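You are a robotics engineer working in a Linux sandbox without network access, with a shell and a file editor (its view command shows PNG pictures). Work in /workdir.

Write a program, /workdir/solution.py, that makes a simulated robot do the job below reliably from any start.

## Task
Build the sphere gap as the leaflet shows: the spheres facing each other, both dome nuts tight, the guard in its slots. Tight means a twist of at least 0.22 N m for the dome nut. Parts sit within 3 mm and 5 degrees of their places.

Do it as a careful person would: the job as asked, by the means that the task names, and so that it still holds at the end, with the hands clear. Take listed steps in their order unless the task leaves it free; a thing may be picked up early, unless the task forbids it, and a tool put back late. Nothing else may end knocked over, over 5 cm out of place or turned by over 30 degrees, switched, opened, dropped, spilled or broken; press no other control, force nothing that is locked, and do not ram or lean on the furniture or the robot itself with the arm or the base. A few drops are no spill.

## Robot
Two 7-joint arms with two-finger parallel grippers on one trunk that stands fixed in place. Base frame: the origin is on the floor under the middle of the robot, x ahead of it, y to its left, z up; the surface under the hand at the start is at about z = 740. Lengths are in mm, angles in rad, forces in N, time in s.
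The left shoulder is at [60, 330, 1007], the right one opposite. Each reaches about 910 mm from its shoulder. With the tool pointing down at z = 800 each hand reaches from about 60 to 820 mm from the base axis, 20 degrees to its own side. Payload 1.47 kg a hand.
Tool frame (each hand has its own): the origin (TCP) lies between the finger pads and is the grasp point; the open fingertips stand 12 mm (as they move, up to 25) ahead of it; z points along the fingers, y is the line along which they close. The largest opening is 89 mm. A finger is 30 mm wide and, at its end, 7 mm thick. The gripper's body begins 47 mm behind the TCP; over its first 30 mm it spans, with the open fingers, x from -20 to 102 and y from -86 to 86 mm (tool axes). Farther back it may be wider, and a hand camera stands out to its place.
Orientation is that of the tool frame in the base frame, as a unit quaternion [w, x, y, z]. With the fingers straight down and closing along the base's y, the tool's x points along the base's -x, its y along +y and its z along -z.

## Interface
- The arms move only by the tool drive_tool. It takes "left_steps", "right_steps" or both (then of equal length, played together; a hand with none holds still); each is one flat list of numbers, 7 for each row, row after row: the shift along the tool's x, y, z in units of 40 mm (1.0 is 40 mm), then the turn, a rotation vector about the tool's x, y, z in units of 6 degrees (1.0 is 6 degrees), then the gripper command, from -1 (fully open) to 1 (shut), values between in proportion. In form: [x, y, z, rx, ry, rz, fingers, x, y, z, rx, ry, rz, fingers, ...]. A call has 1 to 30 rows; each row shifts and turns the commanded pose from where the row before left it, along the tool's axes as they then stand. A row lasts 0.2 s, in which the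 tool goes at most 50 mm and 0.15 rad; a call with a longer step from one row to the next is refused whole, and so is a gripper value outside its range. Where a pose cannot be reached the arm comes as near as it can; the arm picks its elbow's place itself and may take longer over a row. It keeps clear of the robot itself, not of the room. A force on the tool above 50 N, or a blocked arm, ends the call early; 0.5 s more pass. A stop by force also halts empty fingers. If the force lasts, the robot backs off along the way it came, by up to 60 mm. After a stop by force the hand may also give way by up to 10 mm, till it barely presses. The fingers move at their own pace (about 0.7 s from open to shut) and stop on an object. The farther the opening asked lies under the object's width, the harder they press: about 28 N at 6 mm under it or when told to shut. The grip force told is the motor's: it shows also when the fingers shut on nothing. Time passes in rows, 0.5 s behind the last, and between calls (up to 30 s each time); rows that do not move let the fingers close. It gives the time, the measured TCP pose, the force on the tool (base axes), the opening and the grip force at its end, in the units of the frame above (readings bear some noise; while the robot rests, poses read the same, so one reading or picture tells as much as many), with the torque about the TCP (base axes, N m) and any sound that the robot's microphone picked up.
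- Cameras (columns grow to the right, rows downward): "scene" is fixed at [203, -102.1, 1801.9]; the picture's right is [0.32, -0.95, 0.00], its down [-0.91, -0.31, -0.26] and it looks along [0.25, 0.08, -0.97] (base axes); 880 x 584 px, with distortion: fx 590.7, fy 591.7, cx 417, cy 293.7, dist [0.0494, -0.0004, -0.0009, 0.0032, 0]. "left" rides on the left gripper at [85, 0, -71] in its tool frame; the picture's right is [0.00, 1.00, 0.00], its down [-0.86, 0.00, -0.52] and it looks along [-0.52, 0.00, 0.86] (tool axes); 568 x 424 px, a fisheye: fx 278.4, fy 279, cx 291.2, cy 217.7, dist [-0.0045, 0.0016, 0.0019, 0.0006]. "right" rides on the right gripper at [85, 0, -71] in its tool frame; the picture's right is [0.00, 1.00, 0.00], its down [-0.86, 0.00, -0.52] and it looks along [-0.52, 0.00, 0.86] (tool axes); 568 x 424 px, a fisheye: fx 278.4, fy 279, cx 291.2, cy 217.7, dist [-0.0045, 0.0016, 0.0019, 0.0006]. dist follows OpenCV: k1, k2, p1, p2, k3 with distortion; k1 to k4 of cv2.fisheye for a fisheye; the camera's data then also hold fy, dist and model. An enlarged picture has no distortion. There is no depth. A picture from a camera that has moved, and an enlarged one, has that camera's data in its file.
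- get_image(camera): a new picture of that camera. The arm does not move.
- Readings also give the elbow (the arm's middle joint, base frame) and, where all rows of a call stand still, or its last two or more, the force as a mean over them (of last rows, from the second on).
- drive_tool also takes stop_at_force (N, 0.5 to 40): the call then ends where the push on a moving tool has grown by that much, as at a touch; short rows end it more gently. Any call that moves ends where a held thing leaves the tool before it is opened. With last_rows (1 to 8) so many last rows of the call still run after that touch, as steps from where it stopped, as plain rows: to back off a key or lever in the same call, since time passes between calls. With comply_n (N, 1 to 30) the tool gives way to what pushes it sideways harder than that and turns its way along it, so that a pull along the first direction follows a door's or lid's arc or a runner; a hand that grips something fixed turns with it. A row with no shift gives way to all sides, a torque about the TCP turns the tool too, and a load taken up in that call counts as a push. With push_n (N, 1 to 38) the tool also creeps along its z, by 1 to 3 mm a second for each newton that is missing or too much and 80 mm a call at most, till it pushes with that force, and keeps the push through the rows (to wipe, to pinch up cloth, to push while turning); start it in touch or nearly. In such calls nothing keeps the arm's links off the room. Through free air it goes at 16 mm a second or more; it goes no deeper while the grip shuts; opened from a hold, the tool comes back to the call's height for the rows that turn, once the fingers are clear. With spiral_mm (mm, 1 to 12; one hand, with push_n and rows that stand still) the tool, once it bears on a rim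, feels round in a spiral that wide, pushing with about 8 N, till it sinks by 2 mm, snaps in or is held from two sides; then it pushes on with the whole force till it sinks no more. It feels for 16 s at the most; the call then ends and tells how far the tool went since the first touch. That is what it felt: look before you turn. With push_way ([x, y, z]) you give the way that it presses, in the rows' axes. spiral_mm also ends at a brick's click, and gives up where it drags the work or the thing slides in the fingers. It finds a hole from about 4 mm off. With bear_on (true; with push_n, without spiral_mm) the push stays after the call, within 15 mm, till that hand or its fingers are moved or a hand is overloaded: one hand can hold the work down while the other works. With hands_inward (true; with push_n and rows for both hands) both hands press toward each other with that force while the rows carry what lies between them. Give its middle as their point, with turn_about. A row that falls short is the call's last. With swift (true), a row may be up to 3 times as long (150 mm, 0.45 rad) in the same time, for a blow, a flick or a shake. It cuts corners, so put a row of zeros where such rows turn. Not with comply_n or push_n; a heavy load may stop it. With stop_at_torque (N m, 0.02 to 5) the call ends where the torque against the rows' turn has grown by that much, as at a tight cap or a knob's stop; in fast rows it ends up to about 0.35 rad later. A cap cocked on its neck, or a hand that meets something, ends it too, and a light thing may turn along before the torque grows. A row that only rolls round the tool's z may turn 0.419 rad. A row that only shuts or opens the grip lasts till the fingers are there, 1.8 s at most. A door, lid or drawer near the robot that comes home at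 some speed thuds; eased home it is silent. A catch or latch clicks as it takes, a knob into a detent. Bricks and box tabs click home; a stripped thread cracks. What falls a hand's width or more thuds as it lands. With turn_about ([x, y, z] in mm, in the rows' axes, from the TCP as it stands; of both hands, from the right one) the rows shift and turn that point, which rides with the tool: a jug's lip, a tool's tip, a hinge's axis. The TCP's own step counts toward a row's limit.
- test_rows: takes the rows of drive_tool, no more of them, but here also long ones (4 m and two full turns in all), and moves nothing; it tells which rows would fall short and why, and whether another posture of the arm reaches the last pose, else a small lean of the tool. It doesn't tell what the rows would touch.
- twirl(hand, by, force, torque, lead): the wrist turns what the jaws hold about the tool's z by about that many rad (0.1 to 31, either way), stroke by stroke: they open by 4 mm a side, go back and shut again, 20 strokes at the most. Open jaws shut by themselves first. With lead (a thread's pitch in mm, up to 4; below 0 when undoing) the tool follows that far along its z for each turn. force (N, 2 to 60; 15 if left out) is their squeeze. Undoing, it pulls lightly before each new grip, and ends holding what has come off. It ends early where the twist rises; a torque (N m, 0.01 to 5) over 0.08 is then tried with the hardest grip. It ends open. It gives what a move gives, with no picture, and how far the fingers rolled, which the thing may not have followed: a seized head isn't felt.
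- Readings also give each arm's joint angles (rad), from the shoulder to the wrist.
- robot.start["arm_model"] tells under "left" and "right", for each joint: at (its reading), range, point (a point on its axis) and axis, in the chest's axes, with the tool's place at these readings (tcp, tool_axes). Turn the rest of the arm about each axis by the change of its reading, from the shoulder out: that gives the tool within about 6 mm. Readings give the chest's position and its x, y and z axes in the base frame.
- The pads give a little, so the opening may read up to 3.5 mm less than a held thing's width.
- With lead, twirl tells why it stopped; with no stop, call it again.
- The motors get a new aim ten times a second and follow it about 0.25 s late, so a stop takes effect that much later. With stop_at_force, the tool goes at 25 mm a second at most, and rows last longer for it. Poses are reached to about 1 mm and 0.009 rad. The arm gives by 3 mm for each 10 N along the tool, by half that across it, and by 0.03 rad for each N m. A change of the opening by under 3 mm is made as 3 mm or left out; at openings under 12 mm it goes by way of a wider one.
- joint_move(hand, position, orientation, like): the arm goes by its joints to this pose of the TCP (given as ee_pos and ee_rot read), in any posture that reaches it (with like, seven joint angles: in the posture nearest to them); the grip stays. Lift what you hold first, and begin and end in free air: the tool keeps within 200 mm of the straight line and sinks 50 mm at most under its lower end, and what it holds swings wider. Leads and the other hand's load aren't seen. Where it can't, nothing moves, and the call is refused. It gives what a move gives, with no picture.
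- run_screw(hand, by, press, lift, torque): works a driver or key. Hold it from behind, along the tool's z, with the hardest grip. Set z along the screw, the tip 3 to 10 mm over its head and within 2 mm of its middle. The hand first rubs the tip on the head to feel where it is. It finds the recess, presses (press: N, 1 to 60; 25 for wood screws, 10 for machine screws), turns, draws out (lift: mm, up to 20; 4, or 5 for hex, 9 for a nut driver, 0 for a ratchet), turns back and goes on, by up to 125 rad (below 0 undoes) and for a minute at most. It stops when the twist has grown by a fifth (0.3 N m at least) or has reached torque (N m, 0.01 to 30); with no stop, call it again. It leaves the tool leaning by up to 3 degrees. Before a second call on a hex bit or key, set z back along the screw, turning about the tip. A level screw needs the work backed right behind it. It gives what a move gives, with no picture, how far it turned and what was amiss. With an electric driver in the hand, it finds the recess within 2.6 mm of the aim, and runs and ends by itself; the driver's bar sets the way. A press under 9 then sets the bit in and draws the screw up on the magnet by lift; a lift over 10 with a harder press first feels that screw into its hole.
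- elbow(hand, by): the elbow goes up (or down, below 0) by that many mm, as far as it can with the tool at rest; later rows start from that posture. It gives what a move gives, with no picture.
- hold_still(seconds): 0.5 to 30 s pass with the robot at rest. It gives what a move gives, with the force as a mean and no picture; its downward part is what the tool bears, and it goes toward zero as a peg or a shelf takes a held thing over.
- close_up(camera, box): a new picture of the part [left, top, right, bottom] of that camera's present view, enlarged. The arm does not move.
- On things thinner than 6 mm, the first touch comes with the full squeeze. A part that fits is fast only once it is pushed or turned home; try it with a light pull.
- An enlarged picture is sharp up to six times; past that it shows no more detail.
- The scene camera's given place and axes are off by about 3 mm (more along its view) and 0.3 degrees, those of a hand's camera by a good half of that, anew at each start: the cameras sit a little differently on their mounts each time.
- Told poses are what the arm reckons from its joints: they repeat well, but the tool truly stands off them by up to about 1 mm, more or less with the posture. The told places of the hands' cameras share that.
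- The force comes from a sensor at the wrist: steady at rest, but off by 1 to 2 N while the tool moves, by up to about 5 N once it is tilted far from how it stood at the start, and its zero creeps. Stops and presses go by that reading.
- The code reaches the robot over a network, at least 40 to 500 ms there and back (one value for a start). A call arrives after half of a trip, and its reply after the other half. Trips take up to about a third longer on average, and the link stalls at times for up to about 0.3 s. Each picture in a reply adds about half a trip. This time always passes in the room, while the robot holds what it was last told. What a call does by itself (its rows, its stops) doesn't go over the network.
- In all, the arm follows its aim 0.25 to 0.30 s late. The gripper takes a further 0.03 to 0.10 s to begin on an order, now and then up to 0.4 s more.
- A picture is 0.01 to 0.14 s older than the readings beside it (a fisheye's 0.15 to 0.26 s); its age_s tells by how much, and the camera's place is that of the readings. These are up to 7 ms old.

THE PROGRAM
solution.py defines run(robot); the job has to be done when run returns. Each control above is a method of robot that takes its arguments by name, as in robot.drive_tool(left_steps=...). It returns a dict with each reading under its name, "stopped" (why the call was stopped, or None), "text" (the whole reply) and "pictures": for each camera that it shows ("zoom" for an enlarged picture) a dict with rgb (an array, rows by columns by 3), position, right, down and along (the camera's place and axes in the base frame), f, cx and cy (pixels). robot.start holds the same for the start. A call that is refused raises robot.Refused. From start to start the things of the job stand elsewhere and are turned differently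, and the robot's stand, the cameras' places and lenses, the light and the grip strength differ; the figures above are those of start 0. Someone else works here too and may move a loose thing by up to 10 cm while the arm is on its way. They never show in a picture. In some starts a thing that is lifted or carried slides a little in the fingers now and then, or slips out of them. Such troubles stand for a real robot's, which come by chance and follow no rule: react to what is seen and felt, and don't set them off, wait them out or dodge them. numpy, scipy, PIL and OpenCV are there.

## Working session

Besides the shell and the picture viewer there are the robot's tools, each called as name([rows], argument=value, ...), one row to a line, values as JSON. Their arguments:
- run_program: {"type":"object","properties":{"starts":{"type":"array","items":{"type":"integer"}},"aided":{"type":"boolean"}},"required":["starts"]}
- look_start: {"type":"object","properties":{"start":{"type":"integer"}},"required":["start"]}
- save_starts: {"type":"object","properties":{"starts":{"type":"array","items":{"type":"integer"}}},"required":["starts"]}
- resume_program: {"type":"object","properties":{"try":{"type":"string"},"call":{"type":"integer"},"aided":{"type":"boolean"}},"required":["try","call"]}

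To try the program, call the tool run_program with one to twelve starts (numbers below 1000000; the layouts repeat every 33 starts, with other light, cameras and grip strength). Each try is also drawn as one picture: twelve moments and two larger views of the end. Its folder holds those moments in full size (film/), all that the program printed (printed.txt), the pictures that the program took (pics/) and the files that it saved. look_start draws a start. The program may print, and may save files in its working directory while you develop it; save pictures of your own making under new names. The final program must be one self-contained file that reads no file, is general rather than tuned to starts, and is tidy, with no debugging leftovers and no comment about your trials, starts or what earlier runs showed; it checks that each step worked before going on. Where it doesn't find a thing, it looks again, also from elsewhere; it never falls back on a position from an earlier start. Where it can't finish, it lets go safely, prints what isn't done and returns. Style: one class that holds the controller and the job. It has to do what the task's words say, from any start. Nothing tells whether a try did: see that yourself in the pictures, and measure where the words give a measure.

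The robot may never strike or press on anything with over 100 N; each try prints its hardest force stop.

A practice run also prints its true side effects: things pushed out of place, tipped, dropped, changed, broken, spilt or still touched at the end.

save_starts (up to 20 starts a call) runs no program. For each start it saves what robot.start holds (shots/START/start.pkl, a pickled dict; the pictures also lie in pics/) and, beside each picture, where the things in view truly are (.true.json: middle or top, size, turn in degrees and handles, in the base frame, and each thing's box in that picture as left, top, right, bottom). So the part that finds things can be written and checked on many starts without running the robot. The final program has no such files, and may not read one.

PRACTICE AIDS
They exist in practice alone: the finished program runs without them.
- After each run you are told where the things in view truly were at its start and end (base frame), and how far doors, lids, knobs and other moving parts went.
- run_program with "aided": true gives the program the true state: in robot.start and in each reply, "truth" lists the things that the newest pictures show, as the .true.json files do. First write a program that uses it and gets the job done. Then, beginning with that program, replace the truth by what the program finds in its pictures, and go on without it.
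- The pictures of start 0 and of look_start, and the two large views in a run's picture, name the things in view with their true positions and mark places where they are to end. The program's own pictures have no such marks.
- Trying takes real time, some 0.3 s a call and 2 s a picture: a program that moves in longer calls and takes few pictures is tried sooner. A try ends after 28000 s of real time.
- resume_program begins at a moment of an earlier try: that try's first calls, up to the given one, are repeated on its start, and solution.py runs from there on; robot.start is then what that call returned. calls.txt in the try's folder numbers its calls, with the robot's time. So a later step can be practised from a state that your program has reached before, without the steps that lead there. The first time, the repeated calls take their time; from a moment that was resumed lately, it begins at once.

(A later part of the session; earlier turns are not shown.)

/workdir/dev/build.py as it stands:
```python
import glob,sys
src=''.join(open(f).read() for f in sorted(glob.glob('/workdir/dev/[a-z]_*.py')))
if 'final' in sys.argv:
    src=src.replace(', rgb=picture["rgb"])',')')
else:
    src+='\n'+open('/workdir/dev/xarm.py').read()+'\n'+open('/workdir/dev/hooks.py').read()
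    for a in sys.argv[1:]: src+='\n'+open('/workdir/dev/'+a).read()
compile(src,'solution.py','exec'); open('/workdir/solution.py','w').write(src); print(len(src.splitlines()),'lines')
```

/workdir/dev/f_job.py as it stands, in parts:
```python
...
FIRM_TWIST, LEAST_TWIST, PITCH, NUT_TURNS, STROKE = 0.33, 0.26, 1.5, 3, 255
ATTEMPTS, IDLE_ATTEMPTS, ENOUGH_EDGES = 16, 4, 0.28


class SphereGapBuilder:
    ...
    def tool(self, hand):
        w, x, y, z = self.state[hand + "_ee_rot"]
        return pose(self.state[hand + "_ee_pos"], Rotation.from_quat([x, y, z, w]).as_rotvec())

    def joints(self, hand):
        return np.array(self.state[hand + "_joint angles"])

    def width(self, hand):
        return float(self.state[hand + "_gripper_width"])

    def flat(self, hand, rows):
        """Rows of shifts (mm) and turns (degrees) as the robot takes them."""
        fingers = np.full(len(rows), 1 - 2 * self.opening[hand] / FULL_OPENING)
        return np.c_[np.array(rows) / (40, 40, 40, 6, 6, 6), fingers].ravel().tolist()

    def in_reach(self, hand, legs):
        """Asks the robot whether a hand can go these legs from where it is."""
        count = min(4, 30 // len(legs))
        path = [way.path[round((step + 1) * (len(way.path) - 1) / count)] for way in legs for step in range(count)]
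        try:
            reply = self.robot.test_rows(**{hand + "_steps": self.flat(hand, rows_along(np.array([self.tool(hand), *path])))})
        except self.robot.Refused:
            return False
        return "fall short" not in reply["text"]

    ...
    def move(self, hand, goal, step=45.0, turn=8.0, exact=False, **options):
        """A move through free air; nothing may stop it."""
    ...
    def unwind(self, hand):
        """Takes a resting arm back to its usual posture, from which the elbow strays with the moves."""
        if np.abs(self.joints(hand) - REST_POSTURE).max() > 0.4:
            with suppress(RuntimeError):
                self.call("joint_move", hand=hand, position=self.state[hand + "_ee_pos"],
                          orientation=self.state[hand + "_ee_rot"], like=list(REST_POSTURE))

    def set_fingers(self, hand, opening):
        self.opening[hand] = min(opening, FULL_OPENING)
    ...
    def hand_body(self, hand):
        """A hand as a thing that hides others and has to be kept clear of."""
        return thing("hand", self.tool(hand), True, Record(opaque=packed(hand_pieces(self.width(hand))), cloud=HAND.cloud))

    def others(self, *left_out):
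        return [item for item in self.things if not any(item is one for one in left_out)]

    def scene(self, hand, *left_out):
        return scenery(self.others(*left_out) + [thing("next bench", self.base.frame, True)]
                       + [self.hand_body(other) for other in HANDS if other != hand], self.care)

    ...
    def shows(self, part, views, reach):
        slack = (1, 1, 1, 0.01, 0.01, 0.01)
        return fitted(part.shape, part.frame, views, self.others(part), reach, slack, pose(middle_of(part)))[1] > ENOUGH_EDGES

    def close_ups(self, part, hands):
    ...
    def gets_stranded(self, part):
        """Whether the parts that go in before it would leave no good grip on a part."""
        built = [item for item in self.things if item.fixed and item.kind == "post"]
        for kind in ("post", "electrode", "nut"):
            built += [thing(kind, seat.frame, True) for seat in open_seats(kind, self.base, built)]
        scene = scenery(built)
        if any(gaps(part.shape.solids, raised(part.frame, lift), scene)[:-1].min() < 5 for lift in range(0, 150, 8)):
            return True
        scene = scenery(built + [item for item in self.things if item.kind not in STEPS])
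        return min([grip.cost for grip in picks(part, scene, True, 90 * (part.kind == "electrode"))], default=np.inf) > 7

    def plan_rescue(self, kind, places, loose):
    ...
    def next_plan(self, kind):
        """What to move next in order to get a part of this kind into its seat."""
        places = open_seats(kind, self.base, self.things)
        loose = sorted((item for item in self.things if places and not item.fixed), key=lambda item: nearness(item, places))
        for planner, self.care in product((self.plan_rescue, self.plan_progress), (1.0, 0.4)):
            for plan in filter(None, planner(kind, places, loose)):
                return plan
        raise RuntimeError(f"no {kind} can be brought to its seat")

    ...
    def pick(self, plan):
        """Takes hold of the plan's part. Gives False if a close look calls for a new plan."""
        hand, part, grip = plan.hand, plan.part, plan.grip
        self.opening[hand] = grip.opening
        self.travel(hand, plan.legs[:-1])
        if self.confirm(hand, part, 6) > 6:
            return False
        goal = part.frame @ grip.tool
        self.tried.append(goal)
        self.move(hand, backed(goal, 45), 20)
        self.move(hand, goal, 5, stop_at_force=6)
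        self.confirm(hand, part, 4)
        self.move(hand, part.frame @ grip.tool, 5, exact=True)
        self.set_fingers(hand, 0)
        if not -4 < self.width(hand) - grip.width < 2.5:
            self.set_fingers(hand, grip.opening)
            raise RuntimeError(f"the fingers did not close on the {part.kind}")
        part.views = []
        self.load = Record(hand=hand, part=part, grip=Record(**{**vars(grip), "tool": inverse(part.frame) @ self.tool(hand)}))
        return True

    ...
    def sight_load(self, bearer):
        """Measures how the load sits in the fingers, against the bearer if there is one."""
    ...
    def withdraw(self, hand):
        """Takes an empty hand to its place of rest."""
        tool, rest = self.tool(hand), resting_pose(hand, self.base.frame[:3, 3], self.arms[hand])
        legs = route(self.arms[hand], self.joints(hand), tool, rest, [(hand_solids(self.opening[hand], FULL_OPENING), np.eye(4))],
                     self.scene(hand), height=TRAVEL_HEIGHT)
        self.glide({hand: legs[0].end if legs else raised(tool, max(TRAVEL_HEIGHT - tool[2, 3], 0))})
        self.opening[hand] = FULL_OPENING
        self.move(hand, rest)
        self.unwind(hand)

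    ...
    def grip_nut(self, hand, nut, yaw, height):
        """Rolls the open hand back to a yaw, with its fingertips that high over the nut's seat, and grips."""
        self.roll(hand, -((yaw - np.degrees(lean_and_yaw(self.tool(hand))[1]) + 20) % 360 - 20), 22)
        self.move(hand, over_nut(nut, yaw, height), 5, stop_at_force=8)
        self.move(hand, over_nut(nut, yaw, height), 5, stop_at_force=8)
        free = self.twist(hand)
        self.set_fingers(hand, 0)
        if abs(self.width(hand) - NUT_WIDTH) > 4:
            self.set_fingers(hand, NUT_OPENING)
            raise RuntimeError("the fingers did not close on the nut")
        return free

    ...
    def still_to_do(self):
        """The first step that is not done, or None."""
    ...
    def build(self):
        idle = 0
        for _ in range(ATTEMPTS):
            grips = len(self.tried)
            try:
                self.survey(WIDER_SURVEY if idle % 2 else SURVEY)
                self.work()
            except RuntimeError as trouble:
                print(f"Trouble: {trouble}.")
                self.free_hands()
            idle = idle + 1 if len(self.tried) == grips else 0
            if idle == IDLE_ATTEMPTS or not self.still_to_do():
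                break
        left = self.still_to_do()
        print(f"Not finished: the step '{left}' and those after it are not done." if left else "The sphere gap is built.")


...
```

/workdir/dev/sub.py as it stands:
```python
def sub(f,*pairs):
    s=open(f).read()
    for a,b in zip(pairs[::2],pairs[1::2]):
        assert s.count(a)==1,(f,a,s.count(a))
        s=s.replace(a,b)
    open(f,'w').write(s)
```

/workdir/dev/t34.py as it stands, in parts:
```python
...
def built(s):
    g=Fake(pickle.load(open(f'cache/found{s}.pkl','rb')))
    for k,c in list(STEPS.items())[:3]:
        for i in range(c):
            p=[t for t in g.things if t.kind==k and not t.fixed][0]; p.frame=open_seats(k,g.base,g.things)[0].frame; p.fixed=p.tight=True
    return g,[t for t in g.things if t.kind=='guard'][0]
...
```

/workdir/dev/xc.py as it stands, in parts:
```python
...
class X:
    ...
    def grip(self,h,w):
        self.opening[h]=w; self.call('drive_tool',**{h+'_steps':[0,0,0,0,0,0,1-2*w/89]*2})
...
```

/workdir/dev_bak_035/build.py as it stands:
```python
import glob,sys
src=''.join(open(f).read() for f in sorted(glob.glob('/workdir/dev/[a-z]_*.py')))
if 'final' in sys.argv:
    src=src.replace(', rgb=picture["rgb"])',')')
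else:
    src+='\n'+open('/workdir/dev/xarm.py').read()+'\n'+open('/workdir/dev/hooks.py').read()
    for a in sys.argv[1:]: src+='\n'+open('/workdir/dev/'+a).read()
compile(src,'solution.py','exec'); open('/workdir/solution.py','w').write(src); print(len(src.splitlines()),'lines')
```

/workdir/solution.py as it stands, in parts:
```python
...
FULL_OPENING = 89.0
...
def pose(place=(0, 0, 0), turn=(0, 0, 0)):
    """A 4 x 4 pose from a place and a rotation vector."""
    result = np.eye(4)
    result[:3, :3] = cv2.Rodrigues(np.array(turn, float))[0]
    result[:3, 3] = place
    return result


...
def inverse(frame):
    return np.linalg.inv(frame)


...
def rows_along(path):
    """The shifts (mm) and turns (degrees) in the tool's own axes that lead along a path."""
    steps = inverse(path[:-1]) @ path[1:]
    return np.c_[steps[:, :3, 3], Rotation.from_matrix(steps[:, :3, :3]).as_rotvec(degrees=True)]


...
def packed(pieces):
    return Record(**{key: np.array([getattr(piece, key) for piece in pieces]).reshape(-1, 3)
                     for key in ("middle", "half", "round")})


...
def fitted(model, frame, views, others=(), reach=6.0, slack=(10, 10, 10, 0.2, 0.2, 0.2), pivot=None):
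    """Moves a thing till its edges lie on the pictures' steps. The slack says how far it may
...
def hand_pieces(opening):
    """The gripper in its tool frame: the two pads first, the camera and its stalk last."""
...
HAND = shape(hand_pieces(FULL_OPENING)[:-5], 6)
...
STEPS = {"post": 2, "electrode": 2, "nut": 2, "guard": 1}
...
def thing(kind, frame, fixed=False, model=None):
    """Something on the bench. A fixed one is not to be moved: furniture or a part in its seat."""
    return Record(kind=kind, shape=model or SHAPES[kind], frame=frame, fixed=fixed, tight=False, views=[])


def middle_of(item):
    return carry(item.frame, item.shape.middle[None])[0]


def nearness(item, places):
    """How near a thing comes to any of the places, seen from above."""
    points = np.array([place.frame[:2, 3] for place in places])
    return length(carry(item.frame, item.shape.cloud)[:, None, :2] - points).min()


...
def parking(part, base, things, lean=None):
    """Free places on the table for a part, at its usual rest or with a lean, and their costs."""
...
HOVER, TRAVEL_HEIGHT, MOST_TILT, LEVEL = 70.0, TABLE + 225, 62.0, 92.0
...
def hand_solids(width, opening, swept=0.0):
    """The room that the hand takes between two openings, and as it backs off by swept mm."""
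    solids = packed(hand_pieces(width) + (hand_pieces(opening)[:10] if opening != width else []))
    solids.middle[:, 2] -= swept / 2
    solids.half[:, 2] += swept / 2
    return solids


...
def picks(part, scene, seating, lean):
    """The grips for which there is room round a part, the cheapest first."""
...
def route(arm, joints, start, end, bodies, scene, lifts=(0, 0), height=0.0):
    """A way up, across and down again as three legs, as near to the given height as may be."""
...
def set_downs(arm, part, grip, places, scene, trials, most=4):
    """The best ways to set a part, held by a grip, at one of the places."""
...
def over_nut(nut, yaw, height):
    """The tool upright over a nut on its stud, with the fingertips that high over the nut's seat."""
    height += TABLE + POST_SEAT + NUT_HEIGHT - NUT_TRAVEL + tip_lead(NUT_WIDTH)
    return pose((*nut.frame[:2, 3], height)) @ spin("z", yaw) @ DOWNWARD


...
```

```bash
cd /workdir/dev; cp -r /workdir/dev /workdir/dev_bak_037 2>/dev/null; python3 - <<'E'
from sub import sub
sub('f_job.py',
'''        try:
            reply = self.robot.test_rows(**{hand + "_steps": self.flat(hand, rows_along(np.array([self.tool(hand), *path])))})
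''','''        steps = self.flat(hand, rows_along(np.array([self.tool(hand), *path])))
        try:
            reply = self.robot.test_rows(**{hand + "_steps": steps})
''',
'''        return thing("hand", self.tool(hand), True, Record(opaque=packed(hand_pieces(self.width(hand))), cloud=HAND.cloud))
''','''        model = Record(opaque=packed(hand_pieces(self.width(hand))), cloud=HAND.cloud)
        return thing("hand", self.tool(hand), True, model)
''',
'''        slack = (1, 1, 1, 0.01, 0.01, 0.01)
        return fitted(part.shape, part.frame, views, self.others(part), reach, slack, pose(middle_of(part)))[1] > ENOUGH_EDGES
''','''        slack, pivot = (1, 1, 1, 0.01, 0.01, 0.01), pose(middle_of(part))
        return fitted(part.shape, part.frame, views, self.others(part), reach, slack, pivot)[1] > ENOUGH_EDGES
''',
'''        return min([grip.cost for grip in picks(part, scene, True, 90 * (part.kind == "electrode"))], default=np.inf) > 7
''','''        return all(grip.cost > 7 for grip in picks(part, scene, True, 90 * (part.kind == "electrode")))
''',
'''        loose = sorted((item for item in self.things if places and not item.fixed), key=lambda item: nearness(item, places))
''','''        loose = [item for item in self.things if places and not item.fixed]
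        loose.sort(key=lambda item: nearness(item, places))
''',
'''        self.load = Record(hand=hand, part=part, grip=Record(**{**vars(grip), "tool": inverse(part.frame) @ self.tool(hand)}))
''','''        held = Record(**{**vars(grip), "tool": inverse(part.frame) @ self.tool(hand)})
        self.load = Record(hand=hand, part=part, grip=held)
''',
'''        legs = route(self.arms[hand], self.joints(hand), tool, rest, [(hand_solids(self.opening[hand], FULL_OPENING), np.eye(4))],
                     self.scene(hand), height=TRAVEL_HEIGHT)
''','''        bodies = [(hand_solids(self.opening[hand], FULL_OPENING), np.eye(4))]
        legs = route(self.arms[hand], self.joints(hand), tool, rest, bodies, self.scene(hand), height=TRAVEL_HEIGHT)
''',
'''            with suppress(RuntimeError):
                self.sight_load(None)
            with suppress(RuntimeError):
                for option in set_downs(self.arms[hand], part, grip, parking(part, self.base, self.things), scene, 90, 30):
''','''            with suppress(*MISHAPS):
                self.sight_load(None)
            with suppress(*MISHAPS):
                places = parking(part, self.base, self.things)
                for option in set_downs(self.arms[hand], part, grip, places, scene, 90, 30):
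''',
'''            except RuntimeError as trouble:
''','''            except MISHAPS as trouble:
''',
'''        left = self.still_to_do()
        print(f"Not finished: the step '{left}' and those after it are not done." if left else "The sphere gap is built.")
''','''        self.report()

    def report(self):
        seated = [part for part in self.things if part.fixed]
        left = [f"{missing} {kind}(s) to seat" for kind, count in STEPS.items()
                if (missing := count - sum(part.kind == kind for part in seated))]
        if slack := STEPS["nut"] - sum(part.tight for part in seated):
            left.append(f"{slack} nut(s) to tighten")
        print(f"Not done: {', '.join(left)}." if left else "The sphere gap is built.")
''',
'''ATTEMPTS, IDLE_ATTEMPTS, ENOUGH_EDGES = 16, 4, 0.28
''','''ATTEMPTS, IDLE_ATTEMPTS, ENOUGH_EDGES = 20, 4, 0.28
# A step that goes wrong raises the first; a search that finds nothing may raise the others.
MISHAPS = (RuntimeError, ValueError, IndexError)
''',
'''        self.move(hand, over_nut(nut, yaw, height), 5, stop_at_force=8)
        self.move(hand, over_nut(nut, yaw, height), 5, stop_at_force=8)
''','''        self.move(hand, over_nut(nut, yaw, height), 5, exact=True, stop_at_force=8)
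''')
E
python3 build.py final; cd ..; awk 'length>120{print FILENAME":"FNR": "length}' solution.py; grep -n "rgb" solution.py; grep -n -i "start [0-9]\|trial\|debug\|TODO\|truth" solution.py | head -20; timeout 100 python3 -c "
import solution; print('ok')"; rm -rf __pycache__
```

```text
1766 lines
517:    rgb = np.asarray(picture["rgb"], np.float32)
519:    logs = np.log(cv2.GaussianBlur(rgb, (0, 0), 0.7) + 12)
521:    valid = np.zeros(rgb.shape[:2], np.float32)
678:    """How a kind of thing is looked for: the grid's step, the spread of trials, the ways it rests
828:    trials = [fitted(part.shape, part.frame @ pose(UP * along) @ spin("z", roll), part.views, others, 7, slack, pivot)
830:    frame = max(trials, key=lambda trial: trial[1])[0]
836:    middle, points, trials = middle_of(nut), scenery(others).points, []
842:        trials.append(fitted(nut.shape, pivot @ rest, [view], others, 7, (5, 5, 1, 0.03, 0.03, 0.2), pivot))
843:    frame = max(trials, key=lambda trial: trial[1])[0]
1081:def set_downs(arm, part, grip, places, scene, trials, most=4):
1091:    for index in np.argsort(costs)[:trials]:
1539:                              for slid in (0, 5, 10)), key=lambda trial: trial[1])
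ok
```

```bash
cd /workdir/dev; sed -i 's/the spread of trials/the spread of guesses/' d_find.py; sed -i -E 's/\btrials\b/fits/g; s/\btrial\b/fit/g' d_find.py f_job.py; sed -i -E 's/\btrials\b/tested/g' e_plan.py; grep -n "\bfits\b\|\btested\b\|\bfit\b" [a-z]_*.py; grep -n "trial" [a-z]_*.py; python3 build.py final; awk 'length>120{print FILENAME":"FNR": "length}' ../solution.py
```

```text
e_plan.py:122:    tested = [fitted(part.shape, part.frame @ pose(UP * along) @ spin("z", roll), part.views, others, 7, slack, pivot)
e_plan.py:124:    frame = max(tested, key=lambda trial: trial[1])[0]
e_plan.py:130:    middle, points, tested = middle_of(nut), scenery(others).points, []
e_plan.py:136:        tested.append(fitted(nut.shape, pivot @ rest, [view], others, 7, (5, 5, 1, 0.03, 0.03, 0.2), pivot))
e_plan.py:137:    frame = max(tested, key=lambda trial: trial[1])[0]
e_plan.py:375:def set_downs(arm, part, grip, places, scene, tested, most=4):
e_plan.py:385:    for index in np.argsort(costs)[:tested]:
f_job.py:278:            fits, part.frame = onward(), kept
f_job.py:279:            if fits:
f_job.py:408:                              for slid in (0, 5, 10)), key=lambda fit: fit[1])
e_plan.py:124:    frame = max(tested, key=lambda trial: trial[1])[0]
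e_plan.py:137:    frame = max(tested, key=lambda trial: trial[1])[0]
1766 lines
```

```bash
cd /workdir/dev; sed -i -E '100,140s/\btested\b/fits/g; 100,140s/\btrial\b/fit/g; 370,390s/\btested\b/count/g' e_plan.py; sed -n 118,140p e_plan.py; sed -n 375,392p e_plan.py; python3 build.py final; grep -c trial ../solution.py
```

```text
def studied(part, wide_views, others):
    """The pose of a part that is not upright, tried in its enlarged views with all rolls."""
    slack, pivot = (5, 5, 5, 0.15, 0.15, 0.15), pose(middle_of(part))
    fits = [fitted(part.shape, part.frame @ pose(UP * along) @ spin("z", roll), part.views, others, 7, slack, pivot)
              for roll in range(0, 1 if KINDS[part.kind].round else 180, 20) for along in (-7, 0, 7)]
    frame = max(fits, key=lambda fit: fit[1])[0]
    return fitted(part.shape, frame, part.views + wide_views, others, 3, slack, pivot)[0]


def way_up(nut, view, others):
    """The pose in which a nut rests on what is under it, judged from a close view."""
    middle, points, fits = middle_of(nut), scenery(others).points, []
    floor = points[(length(points[:, :2] - middle[:2]) < 8) & (points[:, 2] < middle[2]), 2].max(initial=TABLE)
    view = Record(**{**vars(view), "tones": cv2.GaussianBlur(view.tones, (0, 0), 1.5)})
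    for tilt, way, yaw in product(NUT_RESTS, (UP, middle - view.camera[:3, 3]), range(0, 360, 20)):
        rest = spin("z", yaw) @ pose((2, 0, 0)) @ spin("y", tilt) @ pose(-nut.shape.middle)
        pivot = pose(middle + way * (floor - carry(rest, nut.shape.skin)[:, 2].min() - middle[2]) / way[2])
        fits.append(fitted(nut.shape, pivot @ rest, [view], others, 7, (5, 5, 1, 0.03, 0.03, 0.2), pivot))
    frame = max(fits, key=lambda fit: fit[1])[0]
    return nut.frame if tilt_of((inverse(nut.frame) @ frame)[:3, 2]) < 10 else frame


def set_downs(arm, part, grip, places, scene, count, most=4):
    """The best ways to set a part, held by a grip, at one of the places."""
    frames = np.concatenate([alike(part, place.frame) for place in places])
    owners = np.repeat(np.arange(len(places)), len(frames) // len(places))
    tools, start = frames @ grip.tool, part.frame @ grip.tool
    tilts = tilt_of(-tools[:, :3, 2])
    costs = (np.array([getattr(place, "cost", 0.0) for place in places])[owners] + (tilts ** 2 - grip.later ** 2) / 625
             + 0.2 * (1 - tools[:, :3, 0] @ start[:3, 0]) + length(tools[:, :3, 3] - start[:3, 3]) / 400)
    costs[(tilts > LEVEL) | ~within_reach(arm, tools)] = np.inf
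    solids, found = hand_solids(grip.width, min(grip.width + 12, FULL_OPENING), HOVER), []
    for index in np.argsort(costs)[:count]:
        if costs[index] < np.inf and len(found) < most:
            cost = costs[index] + crowding(solids, tools[index], scene)
            if cost < np.inf and (gaps(part.shape.solids, frames[index], scene) > 4)[scene.loose].all():
                found.append(Record(place=places[owners[index]], frame=frames[index], cost=cost))
    return sorted(found, key=lambda option: option.cost)


1766 lines
0
```

run_program(starts=[415,416,400,405,427,428])

```text
start 415: the program ran to its end; ended at 1094 s after 638 calls; force stops 0; side effects: none; picture: runs/038_start415/film.png
truly, at the start (base frame, mm): electrode post middle [332.0, 243.0, 802.0], turned -85.0 degrees; sphere electrode middle [353.0, 115.0, 757.0], turned 176.0 degrees; electrode post middle [356.0, -118.0, 802.0], turned -29.0 degrees; sphere electrode middle [374.0, 39.0, 763.0], turned -168.0 degrees; spark guard middle [464.0, -277.0, 824.0], turned -125.0 degrees; dome nut middle [252.0, 41.0, 752.0], turned 55.0 degrees; dome nut middle [519.0, -178.0, 752.0], turned -155.0 degrees; arrester housing middle [460.0, -470.0, 791.0], turned -90.0 degrees; varistor middle [340.0, -450.0, 751.0], turned -90.0 degrees; electrode holder middle [426.0, 186.0, 760.0], turned -84.0 degrees; varistor middle [340.0, -520.0, 751.0], turned -90.0 degrees; leaflet middle [708.0, -114.0, 873.0], turned -81.0 degrees; varistor middle [460.0, -570.0, 751.0], turned -90.0 degrees; varistor middle [340.0, -590.0, 751.0], turned -90.0 degrees
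truly, at the end (base frame, mm): electrode post middle [440.0, 15.0, 818.0], turned -91.0 degrees; sphere electrode middle [440.0, 10.0, 867.0], turned -90.0 degrees; electrode post middle [440.0, -135.0, 818.0], turned -91.0 degrees; sphere electrode middle [440.0, -131.0, 867.0], turned 89.0 degrees; spark guard middle [440.0, -61.0, 838.0], turned -90.0 degrees; dome nut middle [440.0, 15.0, 884.0], turned 68.0 degrees; dome nut middle [440.0, -135.0, 884.0], turned 141.0 degrees; varistor middle [340.0, -450.0, 751.0], turned -90.0 degrees; arrester housing middle [460.0, -470.0, 791.0], turned -90.0 degrees; varistor middle [340.0, -520.0, 751.0], turned -90.0 degrees; electrode holder middle [426.0, 186.0, 760.0], turned -84.0 degrees; varistor middle [340.0, -590.0, 751.0], turned -90.0 degrees; varistor middle [460.0, -570.0, 751.0], turned -90.0 degrees
Trouble: the right hand was stopped: stopped in row 3 (right hand): the held thing left the tool; the commanded pose is now the measured one.
Trouble: the left hand was stopped: stopped in row 1 (left hand): the held thing left the tool; the commanded pose is now the measured one.
Trouble: the right hand was stopped: stopped in row 5 (right hand): the held thing left the tool; the commanded pose is now the measured one.
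The sphere gap is built.

start 416: the program ran to its end; ended at 932 s after 600 calls; force stops 0; side effects: none; picture: runs/038_start416/film.png
truly, at the start (base frame, mm): electrode post middle [271.0, 301.0, 802.0], turned -133.0 degrees; sphere electrode middle [316.0, 180.0, 762.0], turned 76.0 degrees; electrode post middle [534.0, 39.0, 802.0], turned 128.0 degrees; sphere electrode middle [394.0, 47.0, 766.0], turned -36.0 degrees; spark guard middle [482.0, -197.0, 824.0], turned 54.0 degrees; dome nut middle [288.0, -141.0, 752.0], turned 59.0 degrees; dome nut middle [271.0, -222.0, 752.0], turned -21.0 degrees; arrester housing middle [460.0, -370.0, 791.0], turned -90.0 degrees; electrode holder middle [434.0, 268.0, 760.0], turned -94.0 degrees; varistor middle [340.0, -350.0, 751.0], turned -90.0 degrees; varistor middle [340.0, -420.0, 751.0], turned -90.0 degrees; varistor middle [460.0, -470.0, 751.0], turned -90.0 degrees; leaflet middle [674.0, 40.0, 873.0], turned -90.0 degrees; varistor middle [340.0, -490.0, 751.0], turned -90.0 degrees
truly, at the end (base frame, mm): electrode post middle [440.0, 115.0, 818.0], turned -91.0 degrees; sphere electrode middle [440.0, 111.0, 867.0], turned -91.0 degrees; electrode post middle [440.0, -35.0, 818.0], turned 90.0 degrees; sphere electrode middle [440.0, -31.0, 867.0], turned 90.0 degrees; spark guard middle [440.0, 41.0, 838.0], turned 90.0 degrees; dome nut middle [440.0, -35.0, 884.0], turned 50.0 degrees; dome nut middle [440.0, 115.0, 884.0], turned 170.0 degrees; varistor middle [340.0, -350.0, 751.0], turned -90.0 degrees; arrester housing middle [460.0, -370.0, 791.0], turned -90.0 degrees; varistor middle [340.0, -420.0, 751.0], turned -90.0 degrees; electrode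 holder middle [434.0, 268.0, 760.0], turned -94.0 degrees; varistor middle [340.0, -490.0, 751.0], turned -90.0 degrees; varistor middle [460.0, -470.0, 751.0], turned -90.0 degrees
Trouble: the right hand was stopped: stopped in row 9 (right hand): the held thing left the tool; the commanded pose is now the measured one.
Trouble: there is no way for the nut.
The sphere gap is built.

start 400: the program ran to its end; ended at 867 s after 549 calls; force stops 1, the hardest at 50 N; side effects: none; picture: runs/038_start400/film.png
truly, at the start (base frame, mm): electrode post middle [545.0, 259.0, 802.0], turned -13.0 degrees; sphere electrode middle [375.0, 23.0, 763.0], turned -164.0 degrees; electrode post middle [408.0, 179.0, 802.0], turned 28.0 degrees; sphere electrode middle [624.0, 40.0, 757.0], turned 78.0 degrees; spark guard middle [551.0, -130.0, 824.0], turned -64.0 degrees; dome nut middle [360.0, -57.0, 752.0], turned 103.0 degrees; dome nut middle [377.0, 108.0, 752.0], turned 171.0 degrees; electrode holder middle [433.0, 326.0, 760.0], turned -91.0 degrees; varistor middle [390.0, -300.0, 751.0], turned -90.0 degrees; arrester housing middle [510.0, -320.0, 791.0], turned -90.0 degrees; leaflet middle [751.0, -9.0, 873.0], turned -87.0 degrees
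truly, at the end (base frame, mm): electrode post middle [490.0, 15.0, 818.0], turned -91.0 degrees; sphere electrode middle [491.0, 20.0, 867.0], turned 89.0 degrees; electrode post middle [490.0, 165.0, 818.0], turned 89.0 degrees; sphere electrode middle [490.0, 160.0, 867.0], turned -90.0 degrees; spark guard middle [490.0, 91.0, 838.0], turned -90.0 degrees; dome nut middle [490.0, 15.0, 884.0], turned 99.0 degrees; dome nut middle [490.0, 165.0, 884.0], turned 175.0 degrees; varistor middle [390.0, -300.0, 751.0], turned -90.0 degrees; arrester housing middle [510.0, -320.0, 791.0], turned -90.0 degrees; varistor middle [390.0, -370.0, 751.0], turned -90.0 degrees; electrode holder middle [433.0, 326.0, 760.0], turned -91.0 degrees; varistor middle [390.0, -440.0, 751.0], turned -90.0 degrees; varistor middle [510.0, -420.0, 751.0], turned -90.0 degrees
Trouble: the left hand was stopped: stopped in row 3 (left hand): the held thing left the tool; the commanded pose is now the measured one.
Trouble: the right hand fell short of its goal.
Trouble: the right hand was stopped: stopped in row 1 (right hand): the held thing left the tool; the commanded pose is now the measured one.
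The sphere gap is built.

start 405: the program ran to its end; ended at 780 s after 508 calls; force stops 0; side effects: none; picture: runs/038_start405/film.png
truly, at the start (base frame, mm): electrode post middle [523.0, 28.0, 802.0], turned -22.0 degrees; sphere electrode middle [276.0, 20.0, 757.0], turned 108.0 degrees; electrode post middle [261.0, -3.0, 775.0], turned 9.0 degrees; sphere electrode middle [367.0, 259.0, 777.0], turned -79.0 degrees; spark guard middle [316.0, -105.0, 824.0], turned 90.0 degrees; dome nut middle [453.0, -141.0, 752.0], turned -160.0 degrees; dome nut middle [451.0, -210.0, 752.0], turned 56.0 degrees; arrester housing middle [460.0, -370.0, 791.0], turned -90.0 degrees; varistor middle [460.0, -470.0, 751.0], turned -90.0 degrees; varistor middle [340.0, -350.0, 751.0], turned -90.0 degrees; varistor middle [340.0, -420.0, 751.0], turned -90.0 degrees; leaflet middle [699.0, -620.0, 873.0], turned -90.0 degrees; electrode holder middle [371.0, 264.0, 760.0], turned -79.0 degrees; varistor middle [340.0, -490.0, 751.0], turned -90.0 degrees; leaflet middle [674.0, 40.0, 873.0], turned -90.0 degrees
truly, at the end (base frame, mm): electrode post middle [440.0, -35.0, 818.0], turned -91.0 degrees; sphere electrode middle [440.0, -31.0, 867.0], turned 88.0 degrees; electrode post middle [440.0, 115.0, 818.0], turned -90.0 degrees; sphere electrode middle [440.0, 111.0, 867.0], turned -91.0 degrees; spark guard middle [440.0, 40.0, 838.0], turned 90.0 degrees; dome nut middle [440.0, -35.0, 884.0], turned -157.0 degrees; dome nut middle [440.0, 115.0, 884.0], turned 71.0 degrees; varistor middle [340.0, -350.0, 751.0], turned -90.0 degrees; arrester housing middle [460.0, -370.0, 791.0], turned -90.0 degrees; varistor middle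 [340.0, -420.0, 751.0], turned -90.0 degrees; electrode holder middle [371.0, 264.0, 760.0], turned -79.0 degrees; varistor middle [340.0, -490.0, 751.0], turned -90.0 degrees; varistor middle [460.0, -470.0, 751.0], turned -90.0 degrees
Trouble: a electrode has moved.
The sphere gap is built.

start 427: the program ran to its end; ended at 759 s after 434 calls; force stops 0; side effects: none; picture: runs/038_start427/film.png
truly, at the start (base frame, mm): electrode post middle [363.0, 13.0, 763.0], turned -53.0 degrees; sphere electrode middle [346.0, -134.0, 757.0], turned 14.0 degrees; electrode post middle [630.0, 211.0, 802.0], turned 74.0 degrees; sphere electrode middle [396.0, 143.0, 777.0], turned -85.0 degrees; spark guard middle [535.0, -277.0, 824.0], turned 125.0 degrees; dome nut middle [385.0, -50.0, 752.0], turned -95.0 degrees; dome nut middle [380.0, -279.0, 752.0], turned 9.0 degrees; electrode holder middle [401.0, 148.0, 760.0], turned -85.0 degrees; varistor middle [390.0, -450.0, 751.0], turned -90.0 degrees; arrester housing middle [510.0, -470.0, 791.0], turned -90.0 degrees; leaflet middle [713.0, -51.0, 873.0], turned -89.0 degrees; varistor middle [390.0, -520.0, 751.0], turned -90.0 degrees
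truly, at the end (base frame, mm): electrode post middle [490.0, -135.0, 818.0], turned -91.0 degrees; sphere electrode middle [490.0, -131.0, 867.0], turned 88.0 degrees; electrode post middle [490.0, 15.0, 818.0], turned 89.0 degrees; sphere electrode middle [490.0, 9.0, 867.0], turned -91.0 degrees; spark guard middle [490.0, -61.0, 838.0], turned 90.0 degrees; dome nut middle [490.0, 15.0, 884.0], turned -103.0 degrees; dome nut middle [490.0, -135.0, 884.0], turned 11.0 degrees; varistor middle [390.0, -450.0, 751.0], turned -90.0 degrees; arrester housing middle [510.0, -470.0, 791.0], turned -90.0 degrees; varistor middle [390.0, -520.0, 751.0], turned -90.0 degrees; electrode holder middle [401.0, 148.0, 760.0], turned -85.0 degrees; varistor middle [390.0, -590.0, 751.0], turned -90.0 degrees; varistor middle [510.0, -570.0, 751.0], turned -90.0 degrees
The sphere gap is built.

start 428: the program ran to its end; ended at 731 s after 431 calls; force stops 0; side effects: none; picture: runs/038_start428/film.png
truly, at the start (base frame, mm): electrode post middle [731.0, -40.0, 802.0], turned -112.0 degrees; sphere electrode middle [533.0, -24.0, 763.0], turned -164.0 degrees; electrode post middle [529.0, 261.0, 802.0], turned 6.0 degrees; sphere electrode middle [647.0, 90.0, 771.0], turned -16.0 degrees; spark guard middle [589.0, -280.0, 824.0], turned -31.0 degrees; dome nut middle [534.0, -112.0, 752.0], turned 86.0 degrees; dome nut middle [494.0, -216.0, 752.0], turned 93.0 degrees; varistor middle [540.0, -400.0, 751.0], turned -90.0 degrees; arrester housing middle [660.0, -420.0, 791.0], turned -90.0 degrees; varistor middle [540.0, -470.0, 751.0], turned -90.0 degrees; varistor middle [540.0, -540.0, 751.0], turned -90.0 degrees; varistor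 middle [660.0, -520.0, 751.0], turned -90.0 degrees; leaflet middle [898.0, -99.0, 873.0], turned -87.0 degrees; electrode holder middle [653.0, 217.0, 760.0], turned -94.0 degrees
truly, at the end (base frame, mm): electrode post middle [640.0, -85.0, 818.0], turned -91.0 degrees; sphere electrode middle [641.0, 60.0, 867.0], turned -89.0 degrees; electrode post middle [640.0, 64.0, 818.0], turned 90.0 degrees; sphere electrode middle [640.0, -81.0, 867.0], turned 88.0 degrees; spark guard middle [640.0, -10.0, 838.0], turned -90.0 degrees; dome nut middle [640.0, -85.0, 884.0], turned 88.0 degrees; dome nut middle [640.0, 64.0, 884.0], turned 89.0 degrees; varistor middle [540.0, -400.0, 751.0], turned -90.0 degrees; arrester housing middle [660.0, -420.0, 791.0], turned -90.0 degrees; varistor middle [540.0, -470.0, 751.0], turned -90.0 degrees; varistor middle [540.0, -540.0, 751.0], turned -90.0 degrees; electrode holder middle [653.0, 217.0, 760.0], turned -94.0 degrees; varistor middle [660.0, -520.0, 751.0], turned -90.0 degrees
The sphere gap is built.
```

```bash
cd /workdir; ls runs | tail -8; ls runs/038_start400; wc -l runs/038_start400/calls.txt; grep -n -i "force\b.*stop\|stopped\|50 N\|short" runs/038_start400/calls.txt | cut -c1-260 | head -40; head -5 runs/038_start400/calls.txt | cut -c1-300
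```

```text
037_start370
037_start378
038_start400
038_start405
038_start415
038_start416
038_start427
038_start428
calls.txt
film
film.png
pics
printed.txt
solution.py
549 runs/038_start400/calls.txt
1 1.5 s drive_tool
2 1.6 s get_image
3 1.8 s get_image
4 3.7 s drive_tool
5 3.9 s get_image
```

View /workdir/runs/038_start400/film.png

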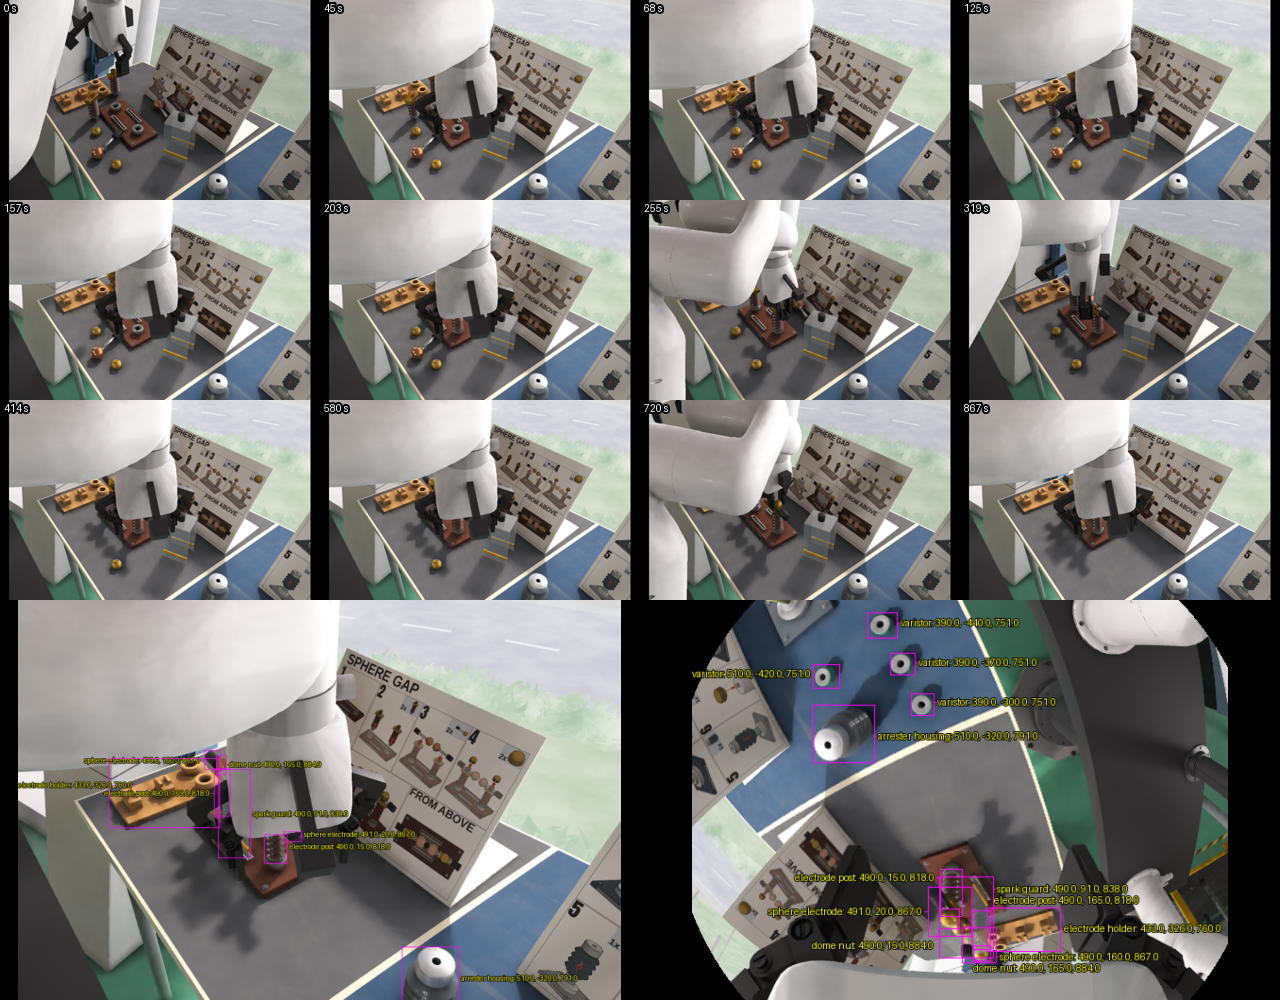

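```bash
cd /workdir; cat runs/038_start400/printed.txt; ls runs/038_start400/pics | wc -l; ls runs/038_start400/pics | head -8; ls runs/038_start400/film; python3 - <<'E'
L=[l.split() for l in open('/workdir/runs/038_start400/calls.txt')]
ab={'drive_tool':'d','get_image':'G','close_up':'c','test_rows':'t','joint_move':'J'}
out='';pt=0
for l in L:
    n,t,k=int(l[0]),float(l[1]),l[3]
    if n%20==1: out+=f'\n{n:3d} {t:6.1f}: '
    out+=ab.get(k,k)+f'{t-pt:.1f} '; pt=t
print(out)
E
cat dev/mont.py; cat dev/ov.py
```

```text
Trouble: the left hand was stopped: stopped in row 3 (left hand): the held thing left the tool; the commanded pose is now the measured one.
Trouble: the right hand fell short of its goal.
Trouble: the right hand was stopped: stopped in row 1 (right hand): the held thing left the tool; the commanded pose is now the measured one.
The sphere gap is built.
242
000_left.json
000_left.png
000_right.json
000_right.png
000_scene.json
000_scene.png
002_left.json
002_left.png
00_0s.png
01_45s.png
02_68s.png
03_125s.png
04_157s.png
05_203s.png
06_255s.png
07_319s.png
08_414s.png
09_580s.png
10_720s.png
11_867s.png

  1    1.5: d1.5 G0.1 G0.2 d1.9 G0.2 G0.2 d3.1 G0.1 G0.2 c0.3 c0.2 d2.9 G0.2 G0.2 d2.9 G0.2 G0.2 c0.2 c0.2 d3.2 
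 21   18.3: G0.1 G0.2 d5.3 t20.9 d3.7 d1.0 c0.1 d1.5 d2.4 c0.1 d1.1 d0.9 d0.8 d1.5 d1.4 d1.3 d1.6 d0.9 d2.9 d0.9 
 41   67.6: d0.8 d0.9 d0.9 d0.9 d0.8 d6.7 d1.7 G0.1 G0.2 d3.8 G0.1 G0.2 d3.3 G0.1 G0.2 d3.2 G0.1 G0.2 d2.4 J2.3 
 61   97.6: J1.9 t20.6 d6.7 d1.5 d1.1 c0.1 d1.3 d2.5 c0.1 d1.1 d0.8 d1.1 d1.2 d1.4 d2.8 c0.2 c0.2 d1.1 d1.2 d0.9 
 81  144.3: d0.8 c0.2 c0.2 d1.3 d0.9 d0.9 d4.3 d1.3 d1.7 c0.1 c0.2 d1.1 d5.9 G0.1 G0.3 t7.1 d3.9 d1.0 c0.1 d1.5 
101  179.0: d2.6 c0.2 d1.0 d0.9 d0.8 d1.5 d3.2 d3.2 c0.1 c0.3 d1.1 d2.5 d0.9 d0.8 c0.2 c0.2 d1.2 d0.8 d0.9 d4.4 
121  204.5: d1.3 d1.6 c0.1 c0.3 d1.2 d6.1 G0.1 G0.3 t6.2 d4.9 d1.3 c0.1 d1.5 d2.6 c0.1 d1.2 d0.8 d0.9 d1.7 d2.7 
141  242.6: d4.4 c0.2 c0.2 d1.0 d1.2 d0.9 d0.9 c0.1 c0.2 d1.1 d0.8 d0.9 d4.4 d1.3 d1.7 c0.1 c0.2 d1.1 d2.9 J2.0 
161  263.9: G0.1 G0.2 t6.1 d5.7 d1.4 c0.1 d1.3 d2.7 c0.1 d1.0 d0.9 d0.9 d1.2 d2.9 d6.7 c0.1 c0.2 d1.3 d0.9 d1.0 
181  299.5: d0.9 c0.1 c0.3 d1.2 d0.9 d0.9 d4.7 d1.3 d1.0 d0.9 d0.9 d0.9 d6.8 d4.0 J7.5 d0.9 d0.9 d0.9 d0.8 d6.7 
201  342.8: d1.7 G0.1 G0.2 d3.0 G0.1 G0.2 d3.0 G0.1 G0.2 d3.2 G0.1 G0.2 d1.8 J1.5 J1.6 c9.6 c0.3 t3.5 d5.9 d1.4 
221  379.0: c0.2 d3.2 d2.5 c0.1 d1.0 d0.9 d0.8 d1.5 d2.6 d1.9 c0.1 c0.3 d1.0 d1.0 d0.9 d0.9 c0.1 c0.2 d1.0 d0.9 
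241  400.7: d0.8 d2.7 d1.2 d1.7 c0.1 c0.3 d1.0 d5.9 G0.1 G0.2 d3.7 d1.0 c0.1 d5.5 c0.1 d1.0 d2.0 d0.9 d0.9 d1.8 
261  439.3: d8.4 d2.1 d3.0 d0.9 d0.8 d0.9 d1.3 d6.6 d2.1 d3.2 d0.8 d0.9 d0.9 d1.2 d5.9 d1.2 d3.1 d0.9 d0.8 d0.9 
281  478.6: d1.8 d7.5 d0.9 d3.8 d0.9 d0.9 d0.8 d1.5 d4.5 d1.2 d4.1 d0.9 d1.0 d0.9 d0.9 d1.2 d0.9 d0.8 d0.9 d0.9 
301  513.9: d0.8 d0.9 d0.9 d0.8 d0.9 d0.8 d0.9 d0.9 d0.8 d0.9 d0.9 d0.8 d0.9 d0.8 d0.9 d0.9 d0.8 d0.9 d1.3 d0.8 
321  533.4: d2.7 d0.9 d0.8 d0.9 d1.8 d1.1 d1.2 d5.5 d0.9 d1.0 d1.0 d0.9 d1.8 d0.9 d0.8 d0.9 d0.9 d0.8 d0.9 d0.8 
341  558.1: d0.9 d0.9 d0.8 d0.9 d0.9 d0.8 d0.9 d0.8 d0.9 d0.9 d0.8 d0.9 d0.9 d0.8 d0.9 d1.3 d1.6 d0.9 d6.3 J1.6 
361  582.1: G0.2 G0.2 t2.7 d1.6 d1.5 c0.1 d3.3 d2.5 c0.1 d1.0 d0.9 d0.9 d2.0 d2.4 d2.0 c0.2 c0.2 d1.0 d1.1 d0.8 
381  607.5: d0.9 c0.1 c0.2 d1.1 d0.8 d0.9 d2.6 d1.3 d1.7 c0.1 c0.2 d1.0 d2.3 G0.2 G0.2 d5.4 d1.0 c0.2 d5.4 c0.1 
401  633.3: d1.0 d2.1 d0.8 d0.9 d1.4 d5.3 d1.3 d3.0 d0.9 d0.9 d0.8 d1.3 d7.0 d2.1 d3.1 d0.8 d0.9 d0.9 d1.8 d6.6 
421  676.5: d1.3 d3.0 d0.9 d0.9 d0.8 d1.3 d9.1 d2.0 d3.1 d0.8 d0.9 d0.9 d1.2 d4.5 d1.2 d0.9 d0.9 d1.0 d0.9 d0.8 
441  712.9: d1.3 d0.9 d0.8 d0.9 d0.9 d0.8 d0.9 d0.9 d0.8 d0.9 d0.8 d0.9 d0.9 d0.8 d0.9 d0.8 d0.9 d1.3 d1.6 d1.0 
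461  736.5: d5.9 G0.1 G0.2 t0.5 d6.5 d1.0 c0.1 d1.6 d2.6 c0.1 d1.1 d0.9 d0.8 d2.0 d1.4 d1.0 d1.5 d1.2 d0.6 d1.3 
481  762.7: d1.7 d0.8 d0.9 d0.9 d6.1 d0.9 d0.8 d0.9 d0.9 d6.7 d1.8 G0.1 G0.2 d3.0 G0.1 G0.2 d3.1 G0.1 G0.3 d3.1 
501  793.7: G0.1 G0.3 d1.8 J1.4 J1.6 t7.9 d6.8 d1.0 d0.9 c0.1 d1.5 d2.7 c0.1 d1.1 d0.9 d0.8 d1.5 d1.3 d1.1 d1.3 
521  829.0: d1.2 d1.3 d1.2 d2.0 d2.1 d1.8 d1.9 d1.9 d1.8 d1.9 c0.1 c0.2 d1.3 d0.9 d0.8 d0.9 c0.1 c0.3 d1.2 d0.8 
541  852.4: d0.9 d3.4 d1.2 d1.7 c0.1 c0.2 d1.2 d5.9 J1.2 
import sys,glob
from PIL import Image, ImageDraw
def mont(fs,out,cols=3,size=568):
    rows=(len(fs)+cols-1)//cols
    W=Image.new('RGB',(size*cols,size*rows))
    for i,f in enumerate(fs):
        im=Image.open(f).convert('RGB'); k=size/max(im.size); im=im.resize((int(im.size[0]*k),int(im.size[1]*k)),Image.LANCZOS) if k!=1 else im
        ImageDraw.Draw(im).text((5,5),f.split('/')[-1][:10],fill=(255,255,0),font_size=16)
        W.paste(im,(size*(i%cols),size*(i//cols)))
    W.save(out)
if __name__=='__main__':
    run=glob.glob(f'runs/{sys.argv[1]}*')[0]
    fs=[]
    for a in sys.argv[2].split(','):
        lo,hi=(a.split('-')+[a])[:2]
        for n in range(int(lo),int(hi)+1): fs+=sorted(glob.glob(f'{run}/pics/{n:03d}_*.png'))
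    mont(fs,'pics/a.png' if len(sys.argv)<6 else sys.argv[5],int(sys.argv[3]) if len(sys.argv)>3 else 3,int(sys.argv[4]) if len(sys.argv)>4 else 568)
import sys,glob,cv2,numpy as np
run=sorted(glob.glob('/workdir/runs/*'+sys.argv[1]+'*'))[-1]; ims=[cv2.imread(glob.glob(f'{run}/ov{int(n):03d}_*')[0]) for n in sys.argv[2].split(',')]
W=int(sys.argv[3]) if len(sys.argv)>3 else 1700
rows=[[]]
for n,i in zip(sys.argv[2].split(','),ims):
    cv2.putText(i,n,(4,20),0,0.7,(0,255,255),2)
    if sum(j.shape[1] for j in rows[-1])+i.shape[1]>W and rows[-1]: rows.append([])
    rows[-1].append(i)
W=max(sum(j.shape[1] for j in r) for r in rows); out=[]
for r in rows:
    S=np.zeros((max(j.shape[0] for j in r),W,3),np.uint8); x=0
    for j in r: S[:j.shape[0],x:x+j.shape[1]]=j; x+=j.shape[1]
    out.append(S)
cv2.imwrite('/workdir/pics/a.png',np.vstack(out))
```

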